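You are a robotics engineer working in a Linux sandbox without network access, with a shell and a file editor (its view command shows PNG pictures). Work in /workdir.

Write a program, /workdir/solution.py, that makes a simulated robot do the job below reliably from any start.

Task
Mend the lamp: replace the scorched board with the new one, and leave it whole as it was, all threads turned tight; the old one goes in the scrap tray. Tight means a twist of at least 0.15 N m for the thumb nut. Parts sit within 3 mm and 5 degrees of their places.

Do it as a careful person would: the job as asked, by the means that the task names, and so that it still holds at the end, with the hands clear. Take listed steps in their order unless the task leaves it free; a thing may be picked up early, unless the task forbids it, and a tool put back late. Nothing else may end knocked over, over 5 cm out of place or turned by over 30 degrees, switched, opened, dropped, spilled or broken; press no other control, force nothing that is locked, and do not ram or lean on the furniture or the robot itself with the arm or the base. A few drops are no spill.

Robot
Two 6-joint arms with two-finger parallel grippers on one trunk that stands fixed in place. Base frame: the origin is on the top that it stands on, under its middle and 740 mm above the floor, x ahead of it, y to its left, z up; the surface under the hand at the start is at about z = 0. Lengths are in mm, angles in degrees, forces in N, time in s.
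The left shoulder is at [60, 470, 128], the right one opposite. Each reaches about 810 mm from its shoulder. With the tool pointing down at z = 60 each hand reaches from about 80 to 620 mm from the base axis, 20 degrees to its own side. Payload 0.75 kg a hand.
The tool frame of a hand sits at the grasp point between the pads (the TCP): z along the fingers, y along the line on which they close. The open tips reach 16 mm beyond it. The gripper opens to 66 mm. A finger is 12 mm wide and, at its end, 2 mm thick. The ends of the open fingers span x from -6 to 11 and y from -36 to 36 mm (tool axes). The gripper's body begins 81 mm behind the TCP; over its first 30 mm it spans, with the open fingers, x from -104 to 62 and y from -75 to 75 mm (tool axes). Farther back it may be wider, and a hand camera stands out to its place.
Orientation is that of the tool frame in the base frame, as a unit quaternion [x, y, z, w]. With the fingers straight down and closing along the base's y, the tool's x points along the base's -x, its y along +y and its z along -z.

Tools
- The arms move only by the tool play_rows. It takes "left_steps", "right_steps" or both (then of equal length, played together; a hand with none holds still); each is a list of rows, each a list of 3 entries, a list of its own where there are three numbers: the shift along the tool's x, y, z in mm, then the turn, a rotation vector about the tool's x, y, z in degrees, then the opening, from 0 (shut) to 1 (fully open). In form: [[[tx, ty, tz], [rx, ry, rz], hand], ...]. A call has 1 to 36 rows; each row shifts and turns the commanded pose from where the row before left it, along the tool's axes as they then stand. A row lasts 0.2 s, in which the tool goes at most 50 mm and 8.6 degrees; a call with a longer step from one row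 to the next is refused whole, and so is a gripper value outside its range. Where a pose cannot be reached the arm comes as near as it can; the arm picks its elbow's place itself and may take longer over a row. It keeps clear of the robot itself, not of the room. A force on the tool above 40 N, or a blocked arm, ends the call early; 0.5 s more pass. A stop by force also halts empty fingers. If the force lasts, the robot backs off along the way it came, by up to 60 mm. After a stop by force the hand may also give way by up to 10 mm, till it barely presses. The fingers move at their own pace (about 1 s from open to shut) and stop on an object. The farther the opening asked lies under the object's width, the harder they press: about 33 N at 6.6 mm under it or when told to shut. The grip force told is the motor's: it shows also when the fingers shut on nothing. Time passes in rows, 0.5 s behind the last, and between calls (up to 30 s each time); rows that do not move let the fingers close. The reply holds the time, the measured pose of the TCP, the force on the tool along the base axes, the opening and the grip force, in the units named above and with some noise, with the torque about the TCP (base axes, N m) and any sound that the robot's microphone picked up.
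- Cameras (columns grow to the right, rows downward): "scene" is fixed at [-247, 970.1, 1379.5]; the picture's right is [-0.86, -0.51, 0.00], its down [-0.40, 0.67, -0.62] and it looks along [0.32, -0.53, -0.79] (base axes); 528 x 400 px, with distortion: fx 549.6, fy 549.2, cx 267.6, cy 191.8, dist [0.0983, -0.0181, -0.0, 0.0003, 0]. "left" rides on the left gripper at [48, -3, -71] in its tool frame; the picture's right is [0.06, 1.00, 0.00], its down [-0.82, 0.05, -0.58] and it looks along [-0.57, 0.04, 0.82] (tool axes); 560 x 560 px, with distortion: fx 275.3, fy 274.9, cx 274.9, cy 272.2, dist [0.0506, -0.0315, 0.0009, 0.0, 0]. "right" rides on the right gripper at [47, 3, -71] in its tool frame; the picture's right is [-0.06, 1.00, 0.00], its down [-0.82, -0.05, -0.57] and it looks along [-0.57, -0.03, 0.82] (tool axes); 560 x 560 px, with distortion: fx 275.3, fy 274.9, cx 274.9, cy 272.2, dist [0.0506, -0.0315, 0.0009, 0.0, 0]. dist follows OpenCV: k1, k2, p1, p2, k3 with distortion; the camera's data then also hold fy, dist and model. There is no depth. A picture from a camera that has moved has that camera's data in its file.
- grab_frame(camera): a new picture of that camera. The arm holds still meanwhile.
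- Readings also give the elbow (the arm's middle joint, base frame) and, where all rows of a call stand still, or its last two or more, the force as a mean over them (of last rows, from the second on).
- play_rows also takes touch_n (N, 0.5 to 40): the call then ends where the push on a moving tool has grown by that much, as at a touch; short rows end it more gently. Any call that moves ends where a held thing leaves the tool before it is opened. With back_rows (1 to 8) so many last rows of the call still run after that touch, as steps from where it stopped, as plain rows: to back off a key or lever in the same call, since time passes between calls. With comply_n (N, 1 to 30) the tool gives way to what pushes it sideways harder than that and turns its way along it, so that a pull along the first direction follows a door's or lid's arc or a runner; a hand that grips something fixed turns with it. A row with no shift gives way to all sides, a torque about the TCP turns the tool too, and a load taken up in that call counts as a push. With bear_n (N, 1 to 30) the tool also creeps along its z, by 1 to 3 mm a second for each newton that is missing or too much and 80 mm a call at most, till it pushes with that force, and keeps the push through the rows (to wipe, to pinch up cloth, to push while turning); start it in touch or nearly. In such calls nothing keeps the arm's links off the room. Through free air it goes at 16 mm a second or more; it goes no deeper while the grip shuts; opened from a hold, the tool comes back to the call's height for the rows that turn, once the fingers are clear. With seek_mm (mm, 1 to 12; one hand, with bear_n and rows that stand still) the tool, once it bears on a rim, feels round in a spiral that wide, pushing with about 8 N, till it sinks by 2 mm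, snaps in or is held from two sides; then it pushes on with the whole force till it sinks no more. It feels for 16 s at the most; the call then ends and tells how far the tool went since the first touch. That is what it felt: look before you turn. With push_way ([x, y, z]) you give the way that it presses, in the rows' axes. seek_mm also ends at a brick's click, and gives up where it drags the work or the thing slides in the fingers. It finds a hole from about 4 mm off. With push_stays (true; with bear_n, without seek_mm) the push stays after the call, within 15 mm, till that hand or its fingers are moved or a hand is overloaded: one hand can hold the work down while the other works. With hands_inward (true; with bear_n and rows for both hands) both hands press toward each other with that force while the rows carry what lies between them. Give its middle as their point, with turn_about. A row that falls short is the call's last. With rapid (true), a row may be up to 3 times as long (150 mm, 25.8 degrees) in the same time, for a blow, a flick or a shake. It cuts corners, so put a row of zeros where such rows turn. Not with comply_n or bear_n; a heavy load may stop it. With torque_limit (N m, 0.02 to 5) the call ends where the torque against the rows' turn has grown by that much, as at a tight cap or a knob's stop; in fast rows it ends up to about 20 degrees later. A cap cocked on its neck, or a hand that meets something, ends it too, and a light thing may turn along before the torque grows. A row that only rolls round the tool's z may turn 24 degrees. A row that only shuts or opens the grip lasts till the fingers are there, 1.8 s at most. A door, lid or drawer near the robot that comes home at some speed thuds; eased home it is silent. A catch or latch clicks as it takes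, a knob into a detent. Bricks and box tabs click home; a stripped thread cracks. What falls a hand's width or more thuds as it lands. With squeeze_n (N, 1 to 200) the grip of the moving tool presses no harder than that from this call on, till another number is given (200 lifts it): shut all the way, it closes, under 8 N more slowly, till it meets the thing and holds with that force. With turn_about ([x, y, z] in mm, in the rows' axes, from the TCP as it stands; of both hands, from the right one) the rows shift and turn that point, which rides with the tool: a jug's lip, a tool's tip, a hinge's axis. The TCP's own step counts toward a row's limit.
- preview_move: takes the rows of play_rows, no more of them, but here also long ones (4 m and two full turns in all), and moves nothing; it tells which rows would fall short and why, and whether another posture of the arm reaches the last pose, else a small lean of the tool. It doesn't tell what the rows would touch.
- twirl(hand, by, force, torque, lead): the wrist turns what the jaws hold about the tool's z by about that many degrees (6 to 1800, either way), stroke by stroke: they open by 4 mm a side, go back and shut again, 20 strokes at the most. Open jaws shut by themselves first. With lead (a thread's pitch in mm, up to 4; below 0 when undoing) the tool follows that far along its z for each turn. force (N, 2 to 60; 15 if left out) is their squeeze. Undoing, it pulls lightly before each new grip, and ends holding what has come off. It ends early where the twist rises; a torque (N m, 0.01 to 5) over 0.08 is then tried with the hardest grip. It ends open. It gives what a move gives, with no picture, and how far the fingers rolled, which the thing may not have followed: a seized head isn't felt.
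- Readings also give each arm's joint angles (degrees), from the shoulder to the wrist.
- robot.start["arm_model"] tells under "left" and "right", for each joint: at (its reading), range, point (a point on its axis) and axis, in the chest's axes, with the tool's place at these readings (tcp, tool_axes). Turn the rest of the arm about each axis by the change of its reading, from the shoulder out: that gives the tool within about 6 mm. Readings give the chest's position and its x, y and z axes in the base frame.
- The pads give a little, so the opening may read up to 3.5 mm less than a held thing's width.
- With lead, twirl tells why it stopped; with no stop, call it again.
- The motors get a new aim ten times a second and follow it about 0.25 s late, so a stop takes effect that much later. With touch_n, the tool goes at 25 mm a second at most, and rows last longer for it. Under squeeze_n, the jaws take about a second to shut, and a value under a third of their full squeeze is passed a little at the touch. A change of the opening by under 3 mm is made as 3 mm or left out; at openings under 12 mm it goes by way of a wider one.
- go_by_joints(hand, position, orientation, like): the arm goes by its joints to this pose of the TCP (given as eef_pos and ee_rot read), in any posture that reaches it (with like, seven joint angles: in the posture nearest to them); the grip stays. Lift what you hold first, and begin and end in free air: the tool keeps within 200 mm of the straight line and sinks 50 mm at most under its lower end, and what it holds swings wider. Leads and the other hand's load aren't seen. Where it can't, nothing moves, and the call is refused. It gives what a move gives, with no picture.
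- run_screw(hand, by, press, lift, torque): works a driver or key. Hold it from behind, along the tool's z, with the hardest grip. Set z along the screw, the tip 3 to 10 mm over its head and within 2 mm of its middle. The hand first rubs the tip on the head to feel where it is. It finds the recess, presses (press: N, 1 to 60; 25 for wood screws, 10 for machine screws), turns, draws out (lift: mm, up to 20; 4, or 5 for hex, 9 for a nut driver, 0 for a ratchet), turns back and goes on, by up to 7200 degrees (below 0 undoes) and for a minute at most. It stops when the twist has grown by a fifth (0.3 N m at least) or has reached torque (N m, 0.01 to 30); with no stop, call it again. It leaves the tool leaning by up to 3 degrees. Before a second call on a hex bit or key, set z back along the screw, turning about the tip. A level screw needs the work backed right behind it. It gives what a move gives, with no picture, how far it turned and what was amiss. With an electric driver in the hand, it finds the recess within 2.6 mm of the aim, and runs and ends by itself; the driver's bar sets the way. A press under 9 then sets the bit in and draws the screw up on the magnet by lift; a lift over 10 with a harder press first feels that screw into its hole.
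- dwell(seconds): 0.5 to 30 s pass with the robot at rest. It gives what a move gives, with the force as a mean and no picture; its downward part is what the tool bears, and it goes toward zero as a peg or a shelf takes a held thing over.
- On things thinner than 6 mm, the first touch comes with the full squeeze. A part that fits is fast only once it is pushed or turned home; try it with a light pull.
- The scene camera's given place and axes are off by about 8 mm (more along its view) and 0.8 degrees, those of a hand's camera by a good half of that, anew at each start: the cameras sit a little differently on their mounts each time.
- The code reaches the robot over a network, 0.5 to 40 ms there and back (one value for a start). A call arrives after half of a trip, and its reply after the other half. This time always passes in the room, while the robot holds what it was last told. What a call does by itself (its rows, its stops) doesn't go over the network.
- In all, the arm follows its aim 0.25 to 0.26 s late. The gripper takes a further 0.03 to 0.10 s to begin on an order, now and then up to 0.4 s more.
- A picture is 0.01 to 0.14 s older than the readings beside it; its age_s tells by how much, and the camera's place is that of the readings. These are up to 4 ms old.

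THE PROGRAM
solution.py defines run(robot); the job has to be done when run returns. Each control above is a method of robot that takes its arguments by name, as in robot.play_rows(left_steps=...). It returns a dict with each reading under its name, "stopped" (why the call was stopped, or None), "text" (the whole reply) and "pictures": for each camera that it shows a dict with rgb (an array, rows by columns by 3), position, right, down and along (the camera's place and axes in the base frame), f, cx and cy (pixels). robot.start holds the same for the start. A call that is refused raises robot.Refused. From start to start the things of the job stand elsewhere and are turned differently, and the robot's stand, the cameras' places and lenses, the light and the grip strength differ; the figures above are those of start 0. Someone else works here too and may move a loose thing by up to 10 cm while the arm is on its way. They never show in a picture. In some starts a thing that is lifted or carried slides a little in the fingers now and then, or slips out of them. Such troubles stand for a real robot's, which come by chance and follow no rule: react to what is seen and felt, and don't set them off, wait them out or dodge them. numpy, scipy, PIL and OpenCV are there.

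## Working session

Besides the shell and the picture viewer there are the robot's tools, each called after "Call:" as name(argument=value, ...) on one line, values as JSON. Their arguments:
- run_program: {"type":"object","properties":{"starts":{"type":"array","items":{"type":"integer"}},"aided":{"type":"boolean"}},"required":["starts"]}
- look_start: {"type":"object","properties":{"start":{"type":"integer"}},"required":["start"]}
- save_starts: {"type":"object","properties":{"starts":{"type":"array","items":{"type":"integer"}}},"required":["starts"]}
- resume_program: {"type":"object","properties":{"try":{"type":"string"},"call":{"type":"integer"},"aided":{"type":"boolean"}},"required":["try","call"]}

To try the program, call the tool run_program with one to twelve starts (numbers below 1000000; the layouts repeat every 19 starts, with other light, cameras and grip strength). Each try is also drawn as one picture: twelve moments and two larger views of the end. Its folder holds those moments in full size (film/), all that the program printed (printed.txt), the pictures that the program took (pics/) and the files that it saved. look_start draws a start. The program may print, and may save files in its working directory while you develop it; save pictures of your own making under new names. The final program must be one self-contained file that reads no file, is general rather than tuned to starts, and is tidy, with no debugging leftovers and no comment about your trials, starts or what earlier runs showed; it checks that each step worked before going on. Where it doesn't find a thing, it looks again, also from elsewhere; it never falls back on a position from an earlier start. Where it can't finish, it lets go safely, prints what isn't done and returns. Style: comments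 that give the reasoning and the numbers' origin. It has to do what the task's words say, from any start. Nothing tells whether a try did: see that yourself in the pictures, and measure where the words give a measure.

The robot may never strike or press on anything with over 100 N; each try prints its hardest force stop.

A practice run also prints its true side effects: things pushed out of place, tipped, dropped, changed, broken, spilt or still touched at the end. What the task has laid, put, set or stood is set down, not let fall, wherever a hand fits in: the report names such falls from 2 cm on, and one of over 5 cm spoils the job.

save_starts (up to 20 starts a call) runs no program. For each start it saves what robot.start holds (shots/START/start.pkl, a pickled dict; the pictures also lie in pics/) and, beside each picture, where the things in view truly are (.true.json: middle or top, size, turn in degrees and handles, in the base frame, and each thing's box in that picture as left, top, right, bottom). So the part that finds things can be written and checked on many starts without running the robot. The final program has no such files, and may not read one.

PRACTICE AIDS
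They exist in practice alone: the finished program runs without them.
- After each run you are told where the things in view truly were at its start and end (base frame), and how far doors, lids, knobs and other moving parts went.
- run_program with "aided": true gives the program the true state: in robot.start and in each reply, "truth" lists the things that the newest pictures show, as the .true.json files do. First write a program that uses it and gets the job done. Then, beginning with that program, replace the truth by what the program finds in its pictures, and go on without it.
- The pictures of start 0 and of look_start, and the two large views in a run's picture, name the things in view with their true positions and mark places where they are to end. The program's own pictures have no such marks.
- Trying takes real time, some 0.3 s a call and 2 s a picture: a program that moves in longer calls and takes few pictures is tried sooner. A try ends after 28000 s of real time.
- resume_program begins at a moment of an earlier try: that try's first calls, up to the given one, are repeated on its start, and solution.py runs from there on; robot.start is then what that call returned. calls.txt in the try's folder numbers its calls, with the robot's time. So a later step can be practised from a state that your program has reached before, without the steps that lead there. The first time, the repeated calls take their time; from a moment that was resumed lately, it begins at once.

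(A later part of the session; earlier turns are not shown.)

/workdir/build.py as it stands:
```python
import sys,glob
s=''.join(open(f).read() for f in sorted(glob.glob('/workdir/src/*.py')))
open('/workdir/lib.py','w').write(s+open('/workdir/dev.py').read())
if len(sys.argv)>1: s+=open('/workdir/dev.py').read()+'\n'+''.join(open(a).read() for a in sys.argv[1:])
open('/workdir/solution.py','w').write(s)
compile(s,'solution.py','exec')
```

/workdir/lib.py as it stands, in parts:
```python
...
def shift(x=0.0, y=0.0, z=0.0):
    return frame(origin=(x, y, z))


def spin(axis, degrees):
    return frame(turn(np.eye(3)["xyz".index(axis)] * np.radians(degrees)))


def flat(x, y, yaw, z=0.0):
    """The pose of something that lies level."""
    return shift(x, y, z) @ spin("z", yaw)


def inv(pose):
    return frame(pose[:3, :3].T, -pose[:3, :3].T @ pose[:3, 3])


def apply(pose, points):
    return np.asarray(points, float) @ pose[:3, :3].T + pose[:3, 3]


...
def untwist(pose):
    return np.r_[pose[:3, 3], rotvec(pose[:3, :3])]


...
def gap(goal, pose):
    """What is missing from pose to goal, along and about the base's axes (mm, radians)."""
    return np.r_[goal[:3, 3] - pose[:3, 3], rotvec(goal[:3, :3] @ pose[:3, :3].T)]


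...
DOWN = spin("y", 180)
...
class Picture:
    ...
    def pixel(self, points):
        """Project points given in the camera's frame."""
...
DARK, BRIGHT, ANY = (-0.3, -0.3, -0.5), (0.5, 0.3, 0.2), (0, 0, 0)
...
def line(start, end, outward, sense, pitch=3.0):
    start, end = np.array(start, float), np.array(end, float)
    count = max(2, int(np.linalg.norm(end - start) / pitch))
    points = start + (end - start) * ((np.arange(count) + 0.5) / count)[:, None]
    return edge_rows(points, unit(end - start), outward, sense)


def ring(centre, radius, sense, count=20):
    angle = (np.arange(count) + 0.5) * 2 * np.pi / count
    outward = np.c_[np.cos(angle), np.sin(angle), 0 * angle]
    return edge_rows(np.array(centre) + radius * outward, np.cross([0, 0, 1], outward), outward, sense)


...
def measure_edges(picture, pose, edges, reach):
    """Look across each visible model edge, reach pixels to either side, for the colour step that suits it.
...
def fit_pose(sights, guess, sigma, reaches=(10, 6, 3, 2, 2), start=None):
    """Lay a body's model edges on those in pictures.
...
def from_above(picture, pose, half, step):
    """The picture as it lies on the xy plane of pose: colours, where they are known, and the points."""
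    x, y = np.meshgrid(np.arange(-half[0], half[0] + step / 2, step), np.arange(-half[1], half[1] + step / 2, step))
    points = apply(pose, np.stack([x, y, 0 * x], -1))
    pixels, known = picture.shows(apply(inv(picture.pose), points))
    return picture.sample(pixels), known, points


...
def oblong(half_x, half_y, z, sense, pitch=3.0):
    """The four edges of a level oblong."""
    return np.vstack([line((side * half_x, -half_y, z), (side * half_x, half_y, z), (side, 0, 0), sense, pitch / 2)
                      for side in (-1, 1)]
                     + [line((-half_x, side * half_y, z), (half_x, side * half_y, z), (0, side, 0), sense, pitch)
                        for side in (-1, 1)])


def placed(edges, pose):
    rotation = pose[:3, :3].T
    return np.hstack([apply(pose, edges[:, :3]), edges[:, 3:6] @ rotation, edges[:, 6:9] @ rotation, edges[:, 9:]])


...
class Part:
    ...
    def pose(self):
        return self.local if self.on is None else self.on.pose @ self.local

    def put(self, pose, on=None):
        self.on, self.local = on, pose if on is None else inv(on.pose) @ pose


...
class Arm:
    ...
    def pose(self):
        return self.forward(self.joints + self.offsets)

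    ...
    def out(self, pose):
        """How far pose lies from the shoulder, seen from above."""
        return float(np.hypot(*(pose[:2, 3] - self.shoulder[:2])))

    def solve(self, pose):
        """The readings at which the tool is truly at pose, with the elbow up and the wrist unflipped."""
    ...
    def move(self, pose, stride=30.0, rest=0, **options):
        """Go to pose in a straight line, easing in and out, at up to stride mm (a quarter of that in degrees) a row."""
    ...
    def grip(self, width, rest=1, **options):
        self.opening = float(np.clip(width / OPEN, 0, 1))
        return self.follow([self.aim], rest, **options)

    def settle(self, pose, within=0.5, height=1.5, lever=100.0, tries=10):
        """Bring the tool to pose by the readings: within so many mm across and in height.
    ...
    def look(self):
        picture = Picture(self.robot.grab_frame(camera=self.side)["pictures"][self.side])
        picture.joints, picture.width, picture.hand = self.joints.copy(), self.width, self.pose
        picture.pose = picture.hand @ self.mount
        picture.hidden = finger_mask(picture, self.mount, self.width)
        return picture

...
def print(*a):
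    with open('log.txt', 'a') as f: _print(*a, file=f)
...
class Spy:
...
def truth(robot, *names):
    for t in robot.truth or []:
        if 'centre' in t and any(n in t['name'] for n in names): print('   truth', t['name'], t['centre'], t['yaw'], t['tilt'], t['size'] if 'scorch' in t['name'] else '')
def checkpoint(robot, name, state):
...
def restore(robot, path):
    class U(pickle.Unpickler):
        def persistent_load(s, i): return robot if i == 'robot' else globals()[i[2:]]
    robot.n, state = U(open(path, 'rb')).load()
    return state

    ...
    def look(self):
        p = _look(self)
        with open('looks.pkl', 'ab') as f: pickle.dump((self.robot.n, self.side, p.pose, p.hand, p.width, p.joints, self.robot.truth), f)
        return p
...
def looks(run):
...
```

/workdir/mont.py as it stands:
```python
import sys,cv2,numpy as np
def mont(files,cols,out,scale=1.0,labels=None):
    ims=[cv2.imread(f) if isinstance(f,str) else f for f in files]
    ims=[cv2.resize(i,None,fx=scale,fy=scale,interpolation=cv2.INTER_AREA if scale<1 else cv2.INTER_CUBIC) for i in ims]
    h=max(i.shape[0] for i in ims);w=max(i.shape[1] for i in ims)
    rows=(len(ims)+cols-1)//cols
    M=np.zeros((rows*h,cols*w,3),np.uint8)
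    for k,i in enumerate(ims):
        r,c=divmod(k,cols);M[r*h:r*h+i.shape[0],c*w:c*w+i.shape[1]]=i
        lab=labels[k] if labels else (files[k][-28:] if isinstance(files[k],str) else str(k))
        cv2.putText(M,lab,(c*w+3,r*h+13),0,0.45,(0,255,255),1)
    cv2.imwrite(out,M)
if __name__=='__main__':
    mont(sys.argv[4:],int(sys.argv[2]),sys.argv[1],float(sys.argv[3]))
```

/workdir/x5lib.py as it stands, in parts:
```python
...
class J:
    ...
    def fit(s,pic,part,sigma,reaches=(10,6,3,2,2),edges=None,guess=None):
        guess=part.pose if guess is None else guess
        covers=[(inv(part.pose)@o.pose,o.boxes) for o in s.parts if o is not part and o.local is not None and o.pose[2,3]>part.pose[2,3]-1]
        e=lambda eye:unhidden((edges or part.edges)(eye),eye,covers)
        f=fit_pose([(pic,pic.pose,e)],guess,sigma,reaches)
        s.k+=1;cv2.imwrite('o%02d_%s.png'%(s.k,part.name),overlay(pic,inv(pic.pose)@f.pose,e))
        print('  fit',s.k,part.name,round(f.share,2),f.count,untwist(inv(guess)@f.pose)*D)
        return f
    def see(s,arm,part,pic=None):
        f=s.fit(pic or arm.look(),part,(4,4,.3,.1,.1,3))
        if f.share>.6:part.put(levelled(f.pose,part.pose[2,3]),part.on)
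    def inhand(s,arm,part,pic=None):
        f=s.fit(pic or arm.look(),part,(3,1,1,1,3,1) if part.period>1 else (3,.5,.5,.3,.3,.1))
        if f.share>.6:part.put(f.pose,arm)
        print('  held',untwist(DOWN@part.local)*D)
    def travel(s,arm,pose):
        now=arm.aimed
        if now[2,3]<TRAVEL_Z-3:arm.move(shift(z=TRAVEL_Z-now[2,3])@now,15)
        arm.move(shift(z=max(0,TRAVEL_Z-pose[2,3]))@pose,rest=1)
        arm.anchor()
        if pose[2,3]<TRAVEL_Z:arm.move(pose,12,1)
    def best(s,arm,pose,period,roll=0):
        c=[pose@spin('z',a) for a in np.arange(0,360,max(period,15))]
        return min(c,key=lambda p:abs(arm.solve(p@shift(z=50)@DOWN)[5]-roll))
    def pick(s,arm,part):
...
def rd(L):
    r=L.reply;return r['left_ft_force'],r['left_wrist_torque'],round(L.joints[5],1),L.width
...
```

```bash
cd /workdir
cat > x7.py <<'E'
def park(j,arm,part,place):
    at=lambda z:place@shift(z=z)@inv(part.local)
    j.travel(arm,at(12));j.inhand(arm,part)
    arm.move(at(-1.5),3,1);print('park',gap(at(0),arm.pose)*D,rd(arm))
    arm.grip(part.size[1]+18);part.put(place);arm.move(shift(z=50)@arm.aimed,10,1);j.see(arm,part)
def seat(j,L,part,top):
    j.pick(L,part)
    sym=min([part.seat@spin('z',a) for a in range(0,360,part.period)],key=lambda s:abs(L.solve(j.case.pose@s@shift(z=50)@inv(part.local))[5]))
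    before=j.case.pose
    for x,y in((-77,-70),(100,-70),(-77,70)):
        j.travel(L,j.case.pose@sym@shift(x,y,115-19-sym[2,3])@inv(part.local));pic=L.look();j.inhand(L,part,pic)
        f=j.fit(pic,j.case,(4,4,.3,.1,.1,3))
    at=lambda z:j.case.pose@sym@shift(z=z-sym[2,3])@inv(part.local)
    j.travel(L,at(top+3));print('settle',L.settle(at(top+3),.45,1,100),gap(at(top+3),L.pose)*D,rd(L))
    pic=L.look();j.inhand(L,part,pic);j.fit(pic,j.case,(4,4,.3,.1,.1,3))
    for z in (top-2,top-6,sym[2,3]+2,sym[2,3]-1.5):
        L.move(at(z),1.5 if z>top-7 else 3,1);print('dn',z,gap(at(z),L.pose)*D,rd(L));j.inhand(L,part)
    truth(j.robot,'new','case','refl','lens')
    L.grip(part.size[1]+18);part.on,part.local=j.case,sym;L.move(shift(z=45)@L.aimed,8,1)
    pic=L.look();j.see(L,j.case,pic);j.see(L,part,pic);print('rel',untwist(inv(sym)@part.local)*D)
    truth(j.robot,'new','case','refl','lens')
def run(robot):
    robot=Spy(robot)
    L,R,lamp=restore(robot,'/workdir/runs/012_start0/ck_open.pkl')
    j=J(robot,L,R,lamp)
    j.nuts[0].put(flat(330,236,0));j.nuts[1].put(flat(304,194,0))
    j.lens.put(flat(399,401,-90));j.refl.put(flat(305,440,-90));j.new.put(flat(203,324,113))
    j.see(L,j.case)
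    j.pick(L,j.old);truth(robot,'scorch','case')
    j.travel(L,j.case.pose@shift(0,-70,115)@DOWN);L.look()
    park(j,L,j.old,j.best(L,flat(190,40,-90),180))
    for x,y,z,yaw in((-30,0,100,0),(56,0,70,90),(0,0,70,0)):
        j.travel(L,j.case.pose@flat(x,y,yaw,z)@DOWN);j.see(L,j.case)
    checkpoint(robot,'empty',(L,R,j.case.pose))
    seat(j,L,j.new,44)
    seat(j,L,j.refl,65)
    seat(j,L,j.lens,65)
    L.move(shift(z=50)@L.aimed)
E
python3 build.py x5lib.py x7.py
```

```text
(no output)
```

Call:
resume_program(try="012_start0", call=181, aided=true)

```text
start 0: the program ran to its end; ended at 480 s after 161 calls; force stops 0; side effects: none; picture: runs/016_start0/film.png
truly, at the start (base frame, mm): lamp case middle [359.0, 108.0, 33.0], turned -120.0 degrees; new board middle [205.0, 326.0, 6.0], turned 113.0 degrees; lamp reflector middle [359.0, 108.0, 41.0], turned -120.0 degrees; lamp lens middle [359.0, 108.0, 57.0], turned -120.0 degrees; thumb nut middle [411.0, 197.0, 63.0], turned -120.0 degrees; thumb nut middle [306.0, 19.0, 63.0], turned -120.0 degrees; scrap tray top [315.0, -210.0, 4.0], turned -109.0 degrees; scrap tray middle [315.0, -210.0, 14.0], turned -109.0 degrees; leaflet middle [613.0, 164.0, 133.0], turned -91.0 degrees
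truly, at the end (base frame, mm): lamp case middle [359.0, 108.0, 33.0], turned -120.0 degrees; lamp reflector middle [359.0, 108.0, 41.0], turned -120.0 degrees; lamp lens middle [358.0, 108.0, 58.0], turned -120.0 degrees; thumb nut middle [333.0, 238.0, 8.0], turned 55.0 degrees; thumb nut middle [306.0, 197.0, 8.0], turned 99.0 degrees; scorched board middle [193.0, 42.0, 6.0], turned -90.0 degrees; scrap tray top [315.0, -210.0, 4.0], turned -109.0 degrees; leaflet middle [613.0, 164.0, 133.0], turned -91.0 degrees; scrap tray middle [315.0, -210.0, 14.0], turned -109.0 degrees
```

```bash
cd /workdir; sed 's/np.float64//' runs/016_start0/log.txt | cut -c1-200
```

```text
  fit 1 case 0.94 142 [-0.84  0.04 -0.08 -0.01 -0.02 -0.14]
  fit 2 old 0.93 149 [ 0.85 -0.07  0.15  0.    0.01  0.06]
  fit 3 old 0.95 135 [-0.1   0.26 -0.11 -0.   -0.03  0.14]
gripped old 29.0 [ 0.4  -0.33 -0.96 -0.36 -0.01  0.1 ]
  fit 4 old 0.73 95 [ 0.41 -0.58  0.1   0.06 -0.89 -0.19]
  held [  0.6    0.   -19.86   0.25  -1.2   -0.09]
   truth lamp case [359.0, 108.0, 33.0] -120.0 0 
   truth scorched board [358.0, 108.0, 82.0] -120.0 0 [140.0, 30.0, 12.0]
  fit 5 old 0.64 91 [-0.09  0.19 -0.45 -0.15  0.19  0.14]
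  held [  0.52   0.19 -20.32   0.1   -1.     0.04]
park [-0.08  0.02 -0.13  0.08  0.14  0.13] ([0.2, 0.1, 5.4], [0.0, 0.2, 0.04], (-18.0), 29.0)
  fit 6 old 0.75 132 [ 0.08 -0.07  0.11 -0.   -0.02 -0.06]
  fit 7 case 0.96 187 [ 0.88 -0.01  0.17 -0.   -0.04  0.15]
  fit 8 case 0.97 82 [ 0.03  0.15 -0.02 -0.    0.01  0.05]
  fit 9 case 0.97 141 [ 0.27  0.05  0.3  -0.01 -0.02  0.01]
CHECKPOINT empty call 220 t 347.1
  fit 10 new 0.78 134 [ 0.48  0.68 -0.05 -0.   -0.    0.02]
  fit 11 new 0.6 106 [0.19 0.37 0.03 0.   0.   0.06]
gripped new 29.0 [ 0.49  0.03 -0.12 -0.37 -0.21  0.11]
  fit 12 new 0.62 85 [ 0.12 -0.56 -0.43  0.02 -0.24 -0.05]
  held [  0.42  -0.08 -19.55   0.07  -0.66   0.06]
  fit 13 new 0.83 108 [ 0.09  0.08  0.27 -0.14 -0.19  0.17]
  held [  0.51   0.01 -19.28  -0.08  -0.85   0.23]
  fit 14 case 0.97 84 [-0.65  0.14  0.01 -0.01 -0.04 -0.02]
  fit 15 new 0.77 107 [-0.   -0.05 -0.05  0.05 -0.25 -0.08]
  held [  0.5   -0.04 -19.33  -0.02  -1.1    0.16]
  fit 16 case 0.96 63 [-0.44 -0.23  0.03 -0.   -0.01 -0.08]
  fit 17 new 0.77 99 [ 0.    0.05 -0.07  0.05 -0.07 -0.22]
  held [  0.51   0.01 -19.4    0.02  -1.17  -0.06]
  fit 18 case 0.97 69 [-0.14 -0.3  -0.04 -0.    0.   -0.11]
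settle True [-0.05  0.13  0.48 -0.16  0.21 -0.04] ([-1.6, 2.2, -2.9], [-0.18, -0.22, -0.03], (-69.7), 29.0)
  fit 19 new 0.8 110 [-0.01 -0.24  0.58 -0.29  1.05  0.3 ]
  held [  0.49  -0.24 -18.82  -0.27  -0.12   0.23]
  fit 20 case 0.87 49 [ 0.07  0.04  0.04 -0.   -0.01 -0.02]
dn 42 [ 0.41  0.37  0.25 -0.19  0.2   0.21] ([7.2, -8.2, -1.3], [0.28, 0.12, 0.01], (-70.9), 29.0)
  fit 21 new 0.75 107 [-0.03  0.15 -0.55 -0.25 -0.48 -0.07]
  held [  0.46  -0.09 -19.37  -0.51  -0.6    0.17]
dn 38 [ 0.27  0.21  1.36  0.03 -0.09  0.22] ([1.5, -1.9, 2.0], [0.15, 0.22, 0.03], (-70.7), 29.0)
  fit 22 new 0.76 108 [ 0.04  0.24  0.92  0.28  0.81 -0.04]
  held [  0.5    0.16 -18.46  -0.24   0.21   0.12]
dn 34.0 [-0.1   0.38  0.93 -0.03  0.13  0.29] ([2.1, -4.4, 4.5], [0.5, -0.02, 0.02], (-71.3), 29.0)
  fit 23 new 0.73 106 [-0.03  0.12  0.77  0.1   1.07 -0.2 ]
  held [  0.46   0.29 -17.69  -0.14   1.28  -0.08]
dn 30.5 [-0.46  0.74 -3.   -0.08  0.28  0.2 ] ([3.5, -4.4, 11.9], [0.62, 0.2, -0.04], (-71.8), 29.0)
  fit 24 new 0.76 108 [-0.17  0.   -0.05 -0.07  1.15  0.  ]
  held [  0.29   0.29 -17.73  -0.21   2.43  -0.08]
   truth lamp case [359.0, 108.0, 33.0] -120.0 0 
   truth new board [359.0, 107.0, 38.0] 60.0 0 
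   truth lamp reflector [307.0, 444.0, 9.0] -89.0 0 
   truth lamp lens [401.0, 404.0, 8.0] -90.0 0 
  fit 25 case 0.88 132 [-0.   -0.46  0.06 -0.01 -0.02 -0.05]
  fit 26 new 0.97 150 [ 0.17  0.43  0.1  -0.    0.   -0.01]
rel [ 0.17  0.43  0.    0.    0.   -0.01]
   truth lamp case [359.0, 108.0, 33.0] -120.0 0 
   truth new board [359.0, 107.0, 38.0] 60.0 0 
   truth lamp reflector [307.0, 444.0, 9.0] -89.0 0 
   truth lamp lens [401.0, 404.0, 8.0] -90.0 0 
  fit 27 refl 0.97 157 [-0.71  1.18 -0.11  0.   -0.02  0.22]
  fit 28 refl 0.96 145 [ 0.35  0.37 -0.19 -0.01  0.01  0.12]
gripped refl 51.2 [-0.71 -0.34 -0.16 -0.15  0.03  0.05]
  fit 29 refl 0.92 132 [ 0.02  0.78 -0.08 -0.12  0.04 -0.11]
  held [  0.4    0.06 -19.24  -0.14  -0.11  -0.06]
  fit 30 refl 0.92 132 [-0.32 -0.02  0.11  0.01 -0.   -0.02]
  held [  0.08   0.04 -19.13  -0.13  -0.11  -0.08]
  fit 31 case 0.93 48 [-0.31  0.65  0.01 -0.   -0.02  0.06]
  fit 32 refl 0.9 130 [-0.02 -0.02  0.02 -0.03  0.01 -0.  ]
  held [  0.06   0.03 -19.11  -0.17  -0.1   -0.08]
  fit 33 case 0.94 34 [-0.22  0.01 -0.01 -0.    0.    0.04]
  fit 34 refl 0.9 129 [ 0.01  0.01  0.04  0.09 -0.   -0.02]
  held [  0.07   0.04 -19.07  -0.08  -0.11  -0.1 ]
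  fit 35 case 0.95 48 [-0.01  0.07  0.09 -0.   -0.01 -0.07]
settle True [-0.3  -0.1   0.28 -0.25 -0.07  0.05] ([0.0, 0.0, -1.9], [-0.2, -0.05, 0.03], (-70.7), 51.2)
  fit 36 refl 0.97 137 [ 0.1  -0.   -0.09 -0.02 -0.    0.03]
  held [  0.18   0.03 -19.17  -0.1   -0.11  -0.06]
  fit 37 case 0.5 57 [ 0.11  0.31  0.28  0.   -0.   -0.01]
dn 63 [-0.3   0.15 -1.25 -0.01  0.1   0.05] ([-1.8, 2.2, 1.3], [-0.01, -0.13, -0.02], (-70.7), 51.2)
  fit 38 refl 0.96 136 [-0.27 -0.01  0.05 -0.06 -0.07 -0.02]
  held [ -0.09   0.02 -19.11  -0.16  -0.18  -0.08]
dn 59 [-0.28 -0.06 -0.5  -0.11 -0.15  0.02] ([1.1, -1.4, 2.2], [0.24, 0.14, -0.03], (-70.7), 51.2)
  fit 39 refl 0.97 137 [ 0.16  0.01 -0.03  0.05  0.04  0.02]
  held [  0.06   0.03 -19.15  -0.11  -0.14  -0.06]
dn 34.0 [-0.11 -0.05  0.54 -0.1  -0.06 -0.08] ([0.3, 0.9, 3.4], [0.15, 0.07, -0.03], (-70.6), 51.2)
  fit 40 refl 0.93 133 [ 0.05 -0.05  0.13  0.05  0.11  0.03]
  held [  0.11  -0.02 -19.01  -0.06  -0.03  -0.03]
dn 30.5 [-0.34  0.41 -1.7  -0.04  0.17  0.12] ([1.6, -2.5, 8.6], [0.37, 0.38, 0.0], (-70.8), 51.2)
  fit 41 refl 0.92 132 [ 0.03  0.    0.02  0.03 -0.17 -0.01]
  held [  0.14  -0.02 -18.99  -0.04  -0.2   -0.04]
   truth lamp case [359.0, 108.0, 33.0] -120.0 0 
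   truth new board [359.0, 107.0, 38.0] 60.0 0 
   truth lamp reflector [359.0, 108.0, 41.0] -120.0 0 
   truth lamp lens [401.0, 404.0, 8.0] -90.0 0 
  fit 42 case 0.67 75 [ 0.4   0.29  0.08 -0.   -0.03  0.01]
  fit 43 refl 0.92 153 [-0.11  0.07  0.06 -0.   -0.02 -0.12]
rel [-0.11  0.07  0.    0.    0.   -0.12]
   truth lamp case [359.0, 108.0, 33.0] -120.0 0 
   truth new board [359.0, 107.0, 38.0] 60.0 0 
   truth lamp reflector [359.0, 108.0, 41.0] -120.0 0 
   truth lamp lens [401.0, 404.0, 8.0] -90.0 0 
  fit 44 lens 0.98 195 [ 0.54  1.01 -0.16 -0.    0.01  0.05]
  fit 45 lens 0.94 174 [ 0.01  0.34  0.07 -0.01  0.05 -0.04]
gripped lens 51.2 [ 0.14 -0.2  -0.44 -0.43  0.11  0.08]
  fit 46 lens 0.94 160 [-0.03 -0.05  0.13 -0.09  0.03  0.03]
  held [  0.32   0.05 -19.3   -0.2   -0.4    0.11]
  fit 47 lens 0.94 160 [-0.02  0.02 -0.01 -0.07  0.08  0.06]
  held [  0.3    0.08 -19.31  -0.27  -0.31   0.17]
  fit 48 case 0.5 9 [-0.7   0.07  0.    0.   -0.    0.16]
  fit 49 lens 0.94 160 [ 0.    0.   -0.02 -0.03 -0.   -0.01]
  held [  0.3    0.08 -19.33  -0.29  -0.32   0.17]
  fit 50 case 0.0 0 [0. 0. 0. 0. 0. 0.]
  fit 51 lens 0.94 160 [ 0.    0.01  0.01  0.01 -0.01  0.02]
  held [  0.3    0.09 -19.32  -0.29  -0.33   0.18]
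  fit 52 case 0.5 11 [-0.69 -0.02  0.   -0.   -0.    0.  ]
settle True [ 0.18 -0.16  0.67 -0.11 -0.19  0.01] ([0.3, -1.6, 4.1], [0.2, 0.13, 0.02], (-70.8), 51.2)
  fit 53 lens 0.94 161 [-0.01 -0.01  0.01  0.02  0.02 -0.01]
  held [  0.29   0.08 -19.31  -0.27  -0.31   0.18]
  fit 54 case 0.0 0 [0. 0. 0. 0. 0. 0.]
dn 63 [ 0.23 -0.38 -0.06 -0.1  -0.19 -0.  ] ([1.0, -1.8, 3.6], [0.22, 0.18, 0.02], (-70.8), 51.2)
  fit 55 lens 0.94 161 [-0.   -0.   -0.   -0.01 -0.   -0.  ]
  held [  0.29   0.08 -19.31  -0.28  -0.31   0.17]
dn 59 [ 0.08 -0.46  0.23 -0.19 -0.22  0.  ] ([-0.5, 0.5, 3.1], [0.18, 0.14, 0.0], (-70.8), 51.2)
  fit 56 lens 0.95 162 [-0.03 -0.04  0.05  0.07  0.02 -0.01]
  held [  0.26   0.04 -19.25  -0.21  -0.29   0.16]
dn 52.0 [-0.24 -0.1   0.1  -0.09 -0.09  0.01] ([1.4, -1.9, 2.6], [0.21, 0.18, 0.0], (-70.8), 51.2)
  fit 57 lens 0.92 159 [ 0.04  0.04 -0.07 -0.04 -0.03 -0.  ]
  held [  0.31   0.08 -19.33  -0.25  -0.32   0.16]
dn 48.5 [-0.11 -0.23 -1.47 -0.   -0.09  0.01] ([2.9, -2.6, 9.9], [0.41, 0.39, 0.0], (-70.8), 51.2)
  fit 58 lens 0.93 161 [-0.03  0.02  0.05  0.02  0.04  0.01]
  held [  0.28   0.1  -19.28  -0.23  -0.28   0.17]
   truth lamp case [359.0, 108.0, 33.0] -120.0 0 
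   truth new board [359.0, 107.0, 38.0] 60.0 0 
   truth lamp reflector [359.0, 108.0, 41.0] -120.0 0 
   truth lamp lens [358.0, 108.0, 58.0] -120.0 0 
  fit 59 case 0.67 75 [-0.52 -0.13 -0.02 -0.   -0.02  0.02]
  fit 60 lens 0.95 189 [ 0.37 -0.15 -0.05 -0.01  0.01 -0.01]
rel [ 0.37 -0.15 -0.    0.    0.   -0.01]
   truth lamp case [359.0, 108.0, 33.0] -120.0 0 
   truth new board [359.0, 107.0, 38.0] 60.0 0 
   truth lamp reflector [359.0, 108.0, 41.0] -120.0 0 
   truth lamp lens [358.0, 108.0, 58.0] -120.0 0 
```

```bash
cd /workdir; R=runs/016_start0; python3 mont.py v/a.png 3 0.6 $R/o11*.png $R/o19*.png $R/o05*.png $R/o08*.png $R/o31*.png $R/o48*.png
```

```text
(no output)
```

View /workdir/v/a.png

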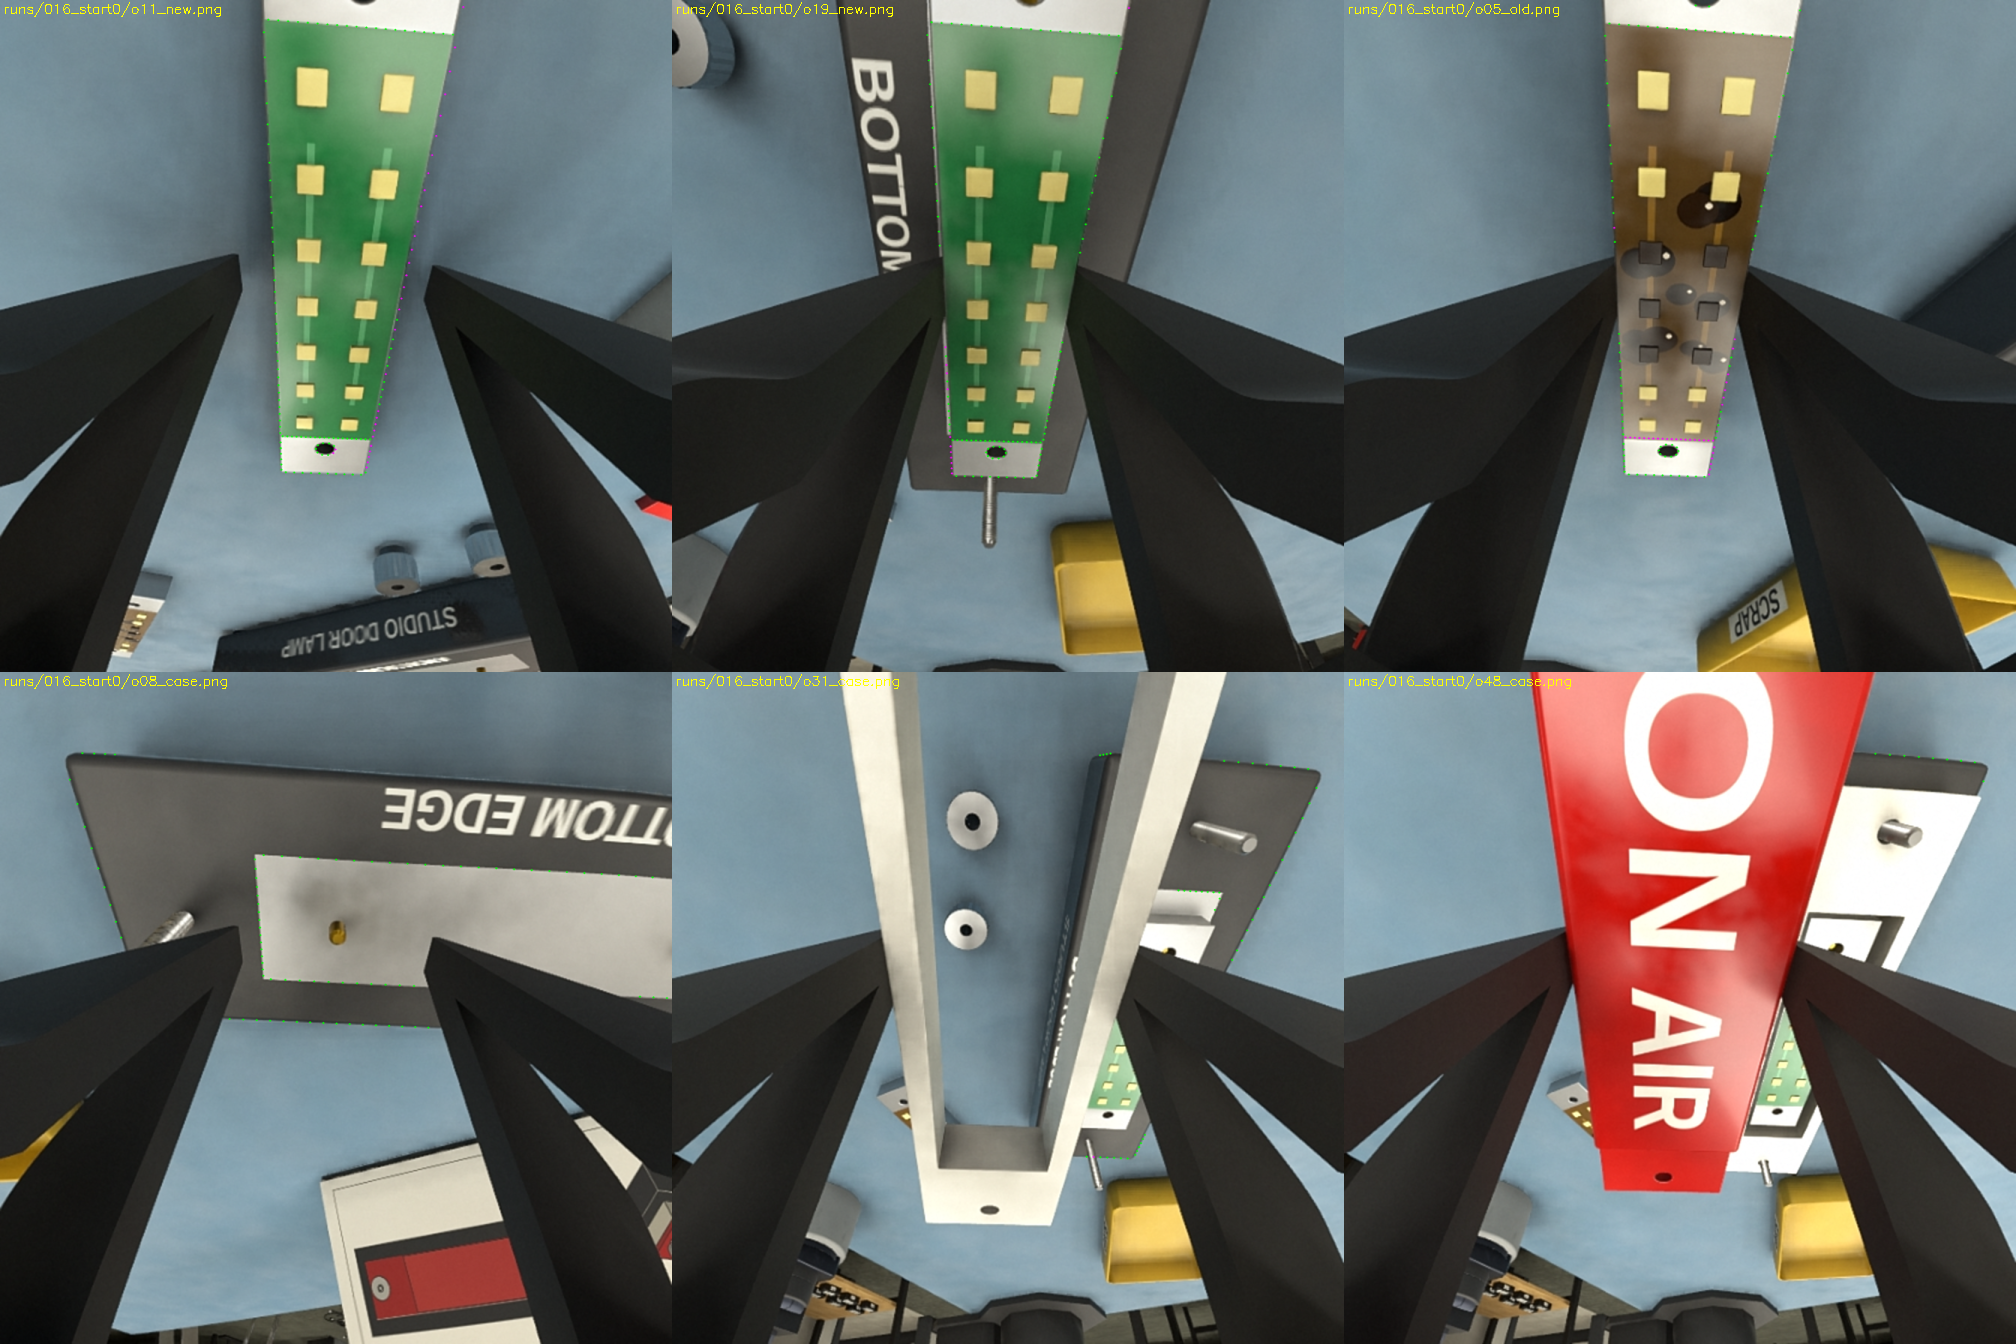

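```bash
cd /workdir
cat > t7.py <<'E'
from lib import *
from mont import mont
P=looks('runs/016_start0')
def groups():
    g={}
    for s in(-1,1):
        g['side%+d'%s]=line((-48,s*15,12),(48,s*15,12),(0,s,0),ANY)
        g['mid%+d'%s]=line((s*50,-13,12),(s*50,13,12),(s,0,0),ANY,2)
        g['end%+d'%s]=line((s*70,-13,12),(s*70,13,12),(s,0,0),ANY,2)
        for t in(-1,1):g['es%+d%+d'%(s,t)]=line((s*52,t*15,12),(s*69,t*15,12),(0,t,0),ANY,2)
        r=ring((s*56,0,12),3.3,DARK,16);g['ho%+d'%s]=r[r[:,6]*s>.6];g['hi%+d'%s]=r[r[:,6]*s<-.6];g['hs%+d'%s]=r[abs(r[:,7])>.6]
    return g
def resid(p,pose,e):
    seen=inv(p.pose)@pose
    rows,px,n,w=measure_edges(p,seen,e,4)
    if len(rows)<2:return None
    u=p.pixel(apply(seen,rows[:,:3]));k=((p.pixel(apply(seen,rows[:,:3]+rows[:,6:9]))-u)*n).sum(1)
    return np.median(((px-u)*n).sum(1)/k)
print([ (i,p.n,p.hand[:3,3].round().tolist()) for i,p in enumerate(P[:28])])
ims=[]
for i,g in ((1,flat(356,106,-120,32)),(2,flat(356,106,-120,32)),(6,flat(190,40,-90)),(10,flat(203,324,113)),(11,flat(203,324,113))):
    p=P[i];f=fit_pose([(p,p.pose,board_edges)],g,(4,4,.1,.1,.1,3))
    print(i,round(f.share,2),{k:round(r,2) for k,e in groups().items() for r in[resid(p,f.pose,e)] if r is not None})
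    rgb,known,_=from_above(p,f.pose@shift(z=12),(78,20),.1);ims.append(np.clip(rgb,0,255).astype(np.uint8)[:,:,::-1])
cv2.imwrite('v/a.png',np.vstack(ims[1:]))
E
python3 t7.py | sed 's/np.float64//g'
```

```text
[(0, 182, [356.0, 106.0, 81.0]), (1, 187, [356.0, 106.0, 99.0]), (2, 189, [355.0, 104.0, 52.0]), (3, 193, [356.0, 105.0, 95.0]), (4, 197, [296.0, 141.0, 114.0]), (5, 201, [189.0, 40.0, 34.0]), (6, 205, [190.0, 39.0, 70.0]), (7, 210, [372.0, 130.0, 100.0]), (8, 215, [328.0, 55.0, 69.0]), (9, 220, [357.0, 104.0, 71.0]), (10, 225, [203.0, 324.0, 69.0]), (11, 227, [204.0, 324.0, 20.0]), (12, 234, [205.0, 324.0, 64.0]), (13, 238, [335.0, 206.0, 114.0]), (14, 241, [245.0, 53.0, 115.0]), (15, 244, [456.0, 136.0, 116.0]), (16, 251, [356.0, 104.0, 66.0]), (17, 253, [356.0, 104.0, 61.0]), (18, 255, [356.0, 104.0, 56.0]), (19, 257, [356.0, 104.0, 52.0]), (20, 259, [357.0, 104.0, 51.0]), (21, 262, [356.0, 105.0, 94.0]), (22, 267, [305.0, 440.0, 70.0]), (23, 269, [307.0, 441.0, 19.0]), (24, 276, [306.0, 440.0, 65.0]), (25, 280, [333.0, 208.0, 115.0]), (26, 283, [243.0, 55.0, 115.0]), (27, 286, [456.0, 136.0, 114.0])]
1 0.93 {'side-1': (0.02), 'mid-1': (-0.0), 'es-1-1': (0.05), 'es-1+1': (-0.49), 'ho-1': (0.04), 'hi-1': (-0.08), 'hs-1': (0.02), 'side+1': (0.01), 'mid+1': (0.27), 'end+1': (-0.12), 'es+1-1': (0.1), 'es+1+1': (-0.56), 'ho+1': (-0.34), 'hi+1': (-0.23), 'hs+1': (-0.19)}
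2 0.98 {'side-1': (-0.09), 'mid-1': (0.0), 'side+1': (-0.06), 'mid+1': (0.39), 'end+1': (-0.11), 'es+1-1': (0.07), 'es+1+1': (0.9), 'ho+1': (-0.31), 'hi+1': (-0.21), 'hs+1': (-0.16)}
6 0.81 {'side-1': (-0.12), 'mid-1': (0.01), 'es-1-1': (-0.31), 'es-1+1': (-0.33), 'ho-1': (0.04), 'hi-1': (-0.03), 'hs-1': (0.07), 'side+1': (-0.42), 'mid+1': (0.37), 'end+1': (0.07), 'es+1-1': (-0.03), 'es+1+1': (-0.7), 'ho+1': (-0.07), 'hi+1': (-0.52), 'hs+1': (-0.15)}
10 0.76 {'side-1': (-0.21), 'mid-1': (0.2), 'end-1': (-0.35), 'es-1-1': (-0.61), 'es-1+1': (-0.05), 'ho-1': (-0.42), 'hi-1': (-0.1), 'hs-1': (-0.26), 'side+1': (-0.2), 'mid+1': (0.0), 'es+1-1': (-0.44), 'es+1+1': (-0.32), 'ho+1': (0.03), 'hi+1': (0.02), 'hs+1': (0.04)}
11 0.61 {'side-1': (-0.48), 'mid-1': (0.28), 'end-1': (-0.38), 'es-1-1': (-0.75), 'es-1+1': (-0.06), 'ho-1': (-0.48), 'hi-1': (-0.07), 'hs-1': (-0.24), 'side+1': (-0.0), 'mid+1': (0.0)}
```

View /workdir/v/a.png

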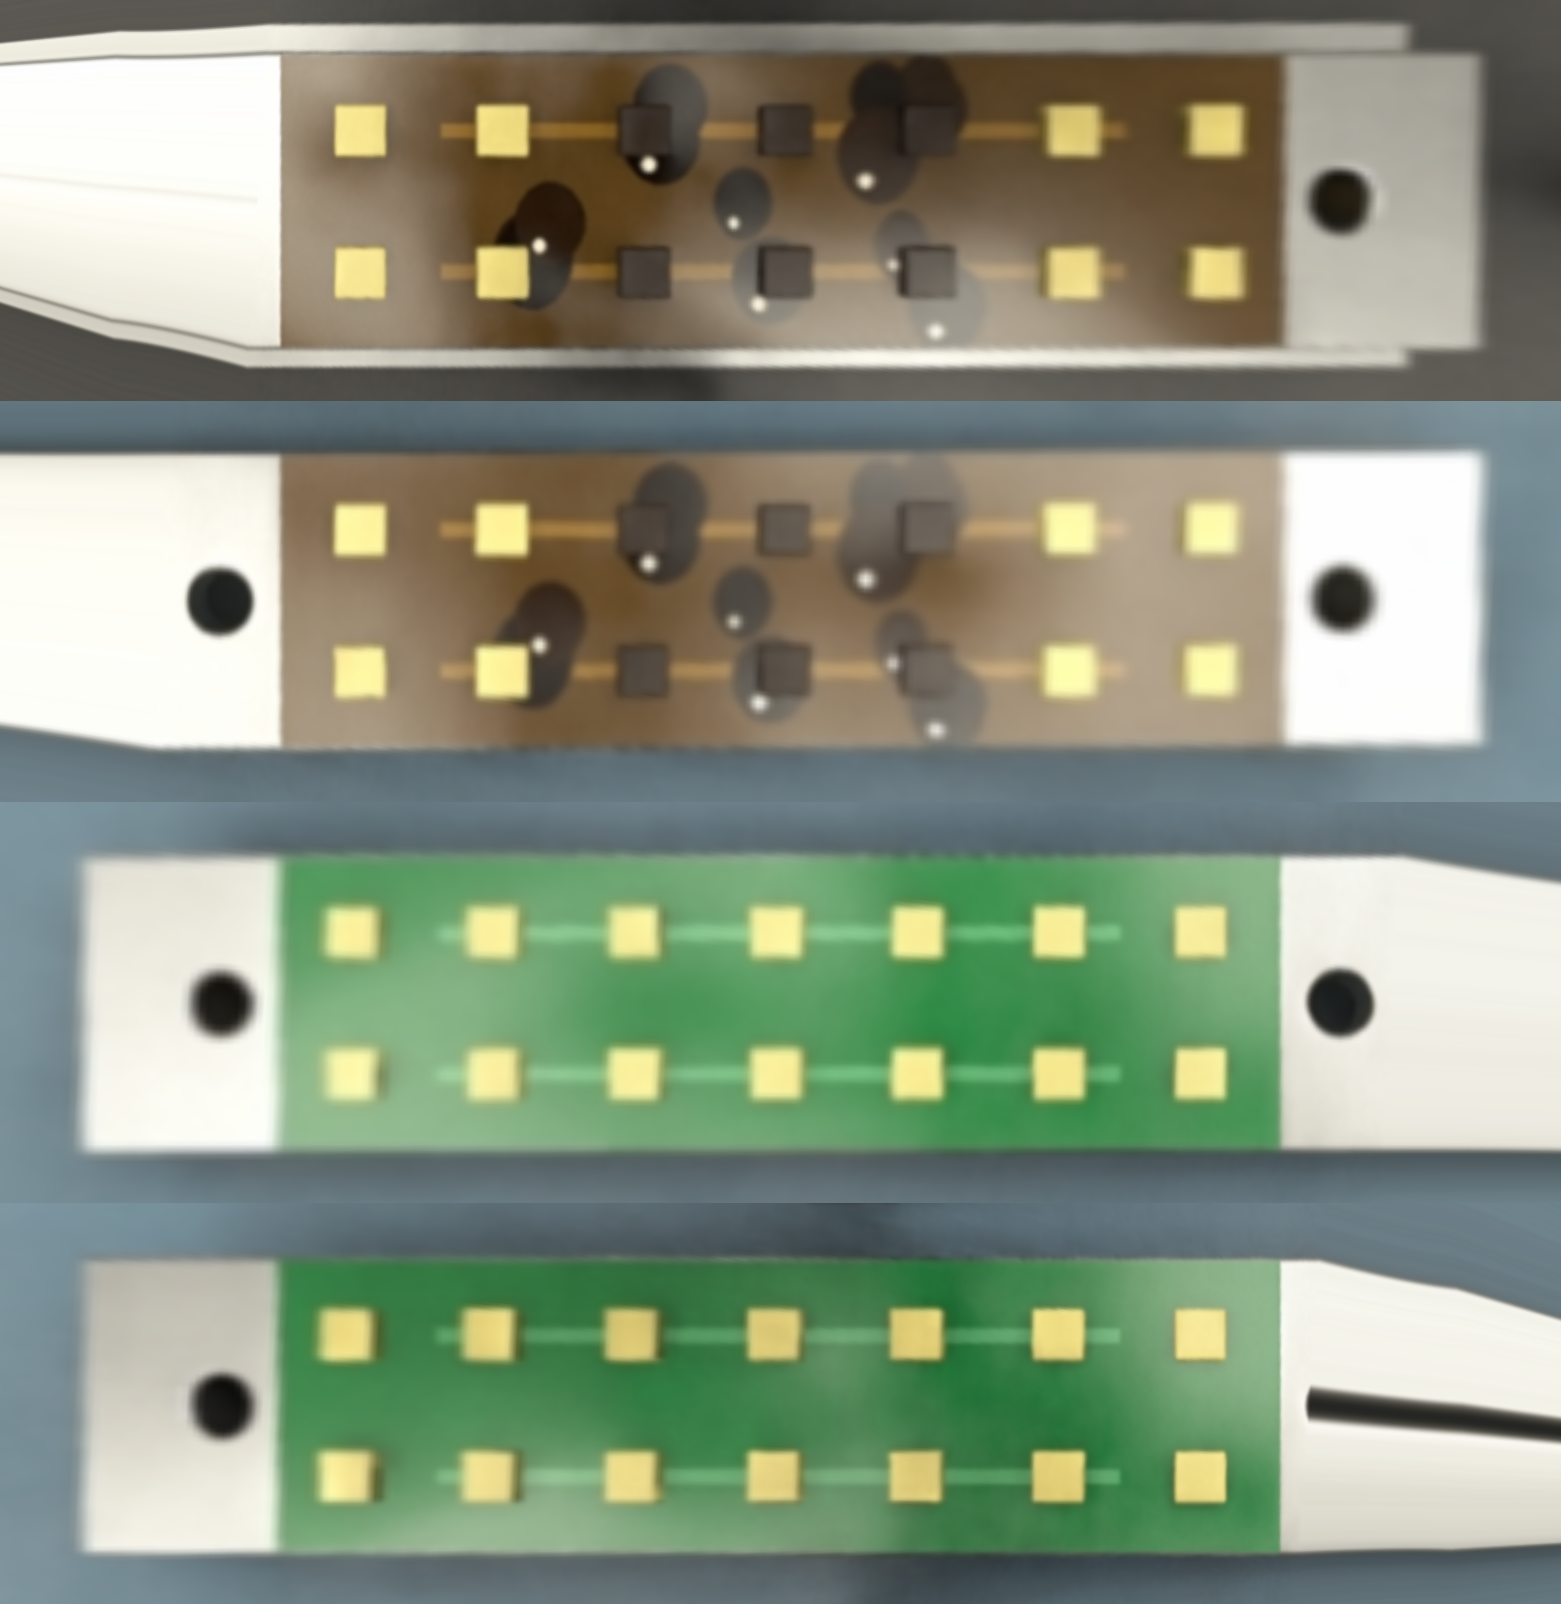

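```bash
cd /workdir; cat > t8.py <<'E'
from lib import *
P=looks('runs/016_start0')
def model(zt,zl,pitch,half,hr):
    e=[oblong(50,15,zt,ANY)]+[ring((x,0,zt),hr,DARK,10) for x in(-56,56)]
    o=oblong(70,15,zt,ANY);e.append(o[abs(o[:,0])>52])
    led=np.vstack([line((s*half,-2,zl),(s*half,2,zl),(s,0,0),(.6,.4,0),2) for s in(-1,1)]+[line((-2,s*half,zl),(2,s*half,zl),(0,s,0),(.6,.4,0),2) for s in(-1,1)])
    e+=[placed(led,shift(k*pitch,y)) for k in(-3,-2,2,3) for y in(-7,7)]
    return np.vstack(e)
cases=((1,flat(356,106,-120,32)),(2,flat(356,106,-120,32)),(6,flat(190,40,-90)),(10,flat(203,324,113)),(11,flat(203,324,113)))
def score(*a):
    e=model(*a);out=[];zs=[];rm=[]
    for i,g in cases:
        p=P[i];f=fit_pose([(p,p.pose,lambda eye:e)],g,(4,4,2,1,1,3));out.append(f.share);zs.append(f.pose[2,3]-g[2,3])
        seen=inv(p.pose)@f.pose;rows,px,n,w=measure_edges(p,seen,e,2);m=((px-p.pixel(apply(seen,rows[:,:3])))*n).sum(1)
        rm.append(np.mean(np.minimum(abs(m),1)))
    print(a,np.round(out,2),np.round(zs,2),np.round(np.mean(rm),3))
for zt in(10.5,10.8,11,11.3):score(zt,12,14,2.5,3.25)
for zl in(11.5,12.3):score(10.8,zl,14,2.5,3.25)
for p in(13.9,14.1):score(10.8,12,p,2.5,3.25)
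for h in(2.4,2.6):score(10.8,12,14,h,3.25)
for h in(3.1,3.4):score(10.8,12,14,2.5,h)
E
python3 t8.py
python3 - <<'E'
import sys; sys.path.insert(0,'/workdir')
from lib import *
from mont import mont
mont([f'shots/{s}/pics/000_right.png' for s in (0,3,8,12,101,107)],3,'v/a.png',1.0)
E
```

```text
(10.5, 12, 14, 2.5, 3.25) [0.94 0.92 0.91 0.89 0.8 ] [1.6  1.28 1.59 1.24 1.19] 0.325
(10.8, 12, 14, 2.5, 3.25) [0.94 0.97 0.89 0.82 0.7 ] [1.45 1.09 1.5  1.21 1.12] 0.337
(11, 12, 14, 2.5, 3.25) [0.93 0.92 0.87 0.81 0.68] [1.35 0.91 1.41 1.13 0.97] 0.354
(11.3, 12, 14, 2.5, 3.25) [0.95 0.78 0.86 0.81 0.68] [1.14 0.59 1.16 0.92 0.73] 0.376
(10.8, 11.5, 14, 2.5, 3.25) [0.95 0.78 0.85 0.81 0.68] [1.63 1.08 1.61 1.38 1.22] 0.377
(10.8, 12.3, 14, 2.5, 3.25) [0.94 0.92 0.91 0.87 0.79] [1.3  0.98 1.31 0.96 0.89] 0.325
(10.8, 12, 13.9, 2.5, 3.25) [0.86 0.68 0.88 0.81 0.58] [1.61 0.97 0.98 0.39 0.6 ] 0.393
(10.8, 12, 14.1, 2.5, 3.25) [0.95 0.8  0.9  0.84 0.72] [1.48 1.01 1.33 1.04 1.04] 0.372
(10.8, 12, 14, 2.4, 3.25) [0.95 0.95 0.86 0.81 0.66] [1.54 1.07 1.56 1.26 1.29] 0.361
(10.8, 12, 14, 2.6, 3.25) [0.94 0.93 0.86 0.9  0.72] [1.43 1.04 1.33 0.94 1.  ] 0.38
(10.8, 12, 14, 2.5, 3.1) [0.95 0.97 0.88 0.81 0.69] [1.44 1.08 1.47 1.19 1.12] 0.344
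(10.8, 12, 14, 2.5, 3.4) [0.95 0.97 0.88 0.83 0.7 ] [1.42 1.09 1.41 1.14 1.11] 0.351
```

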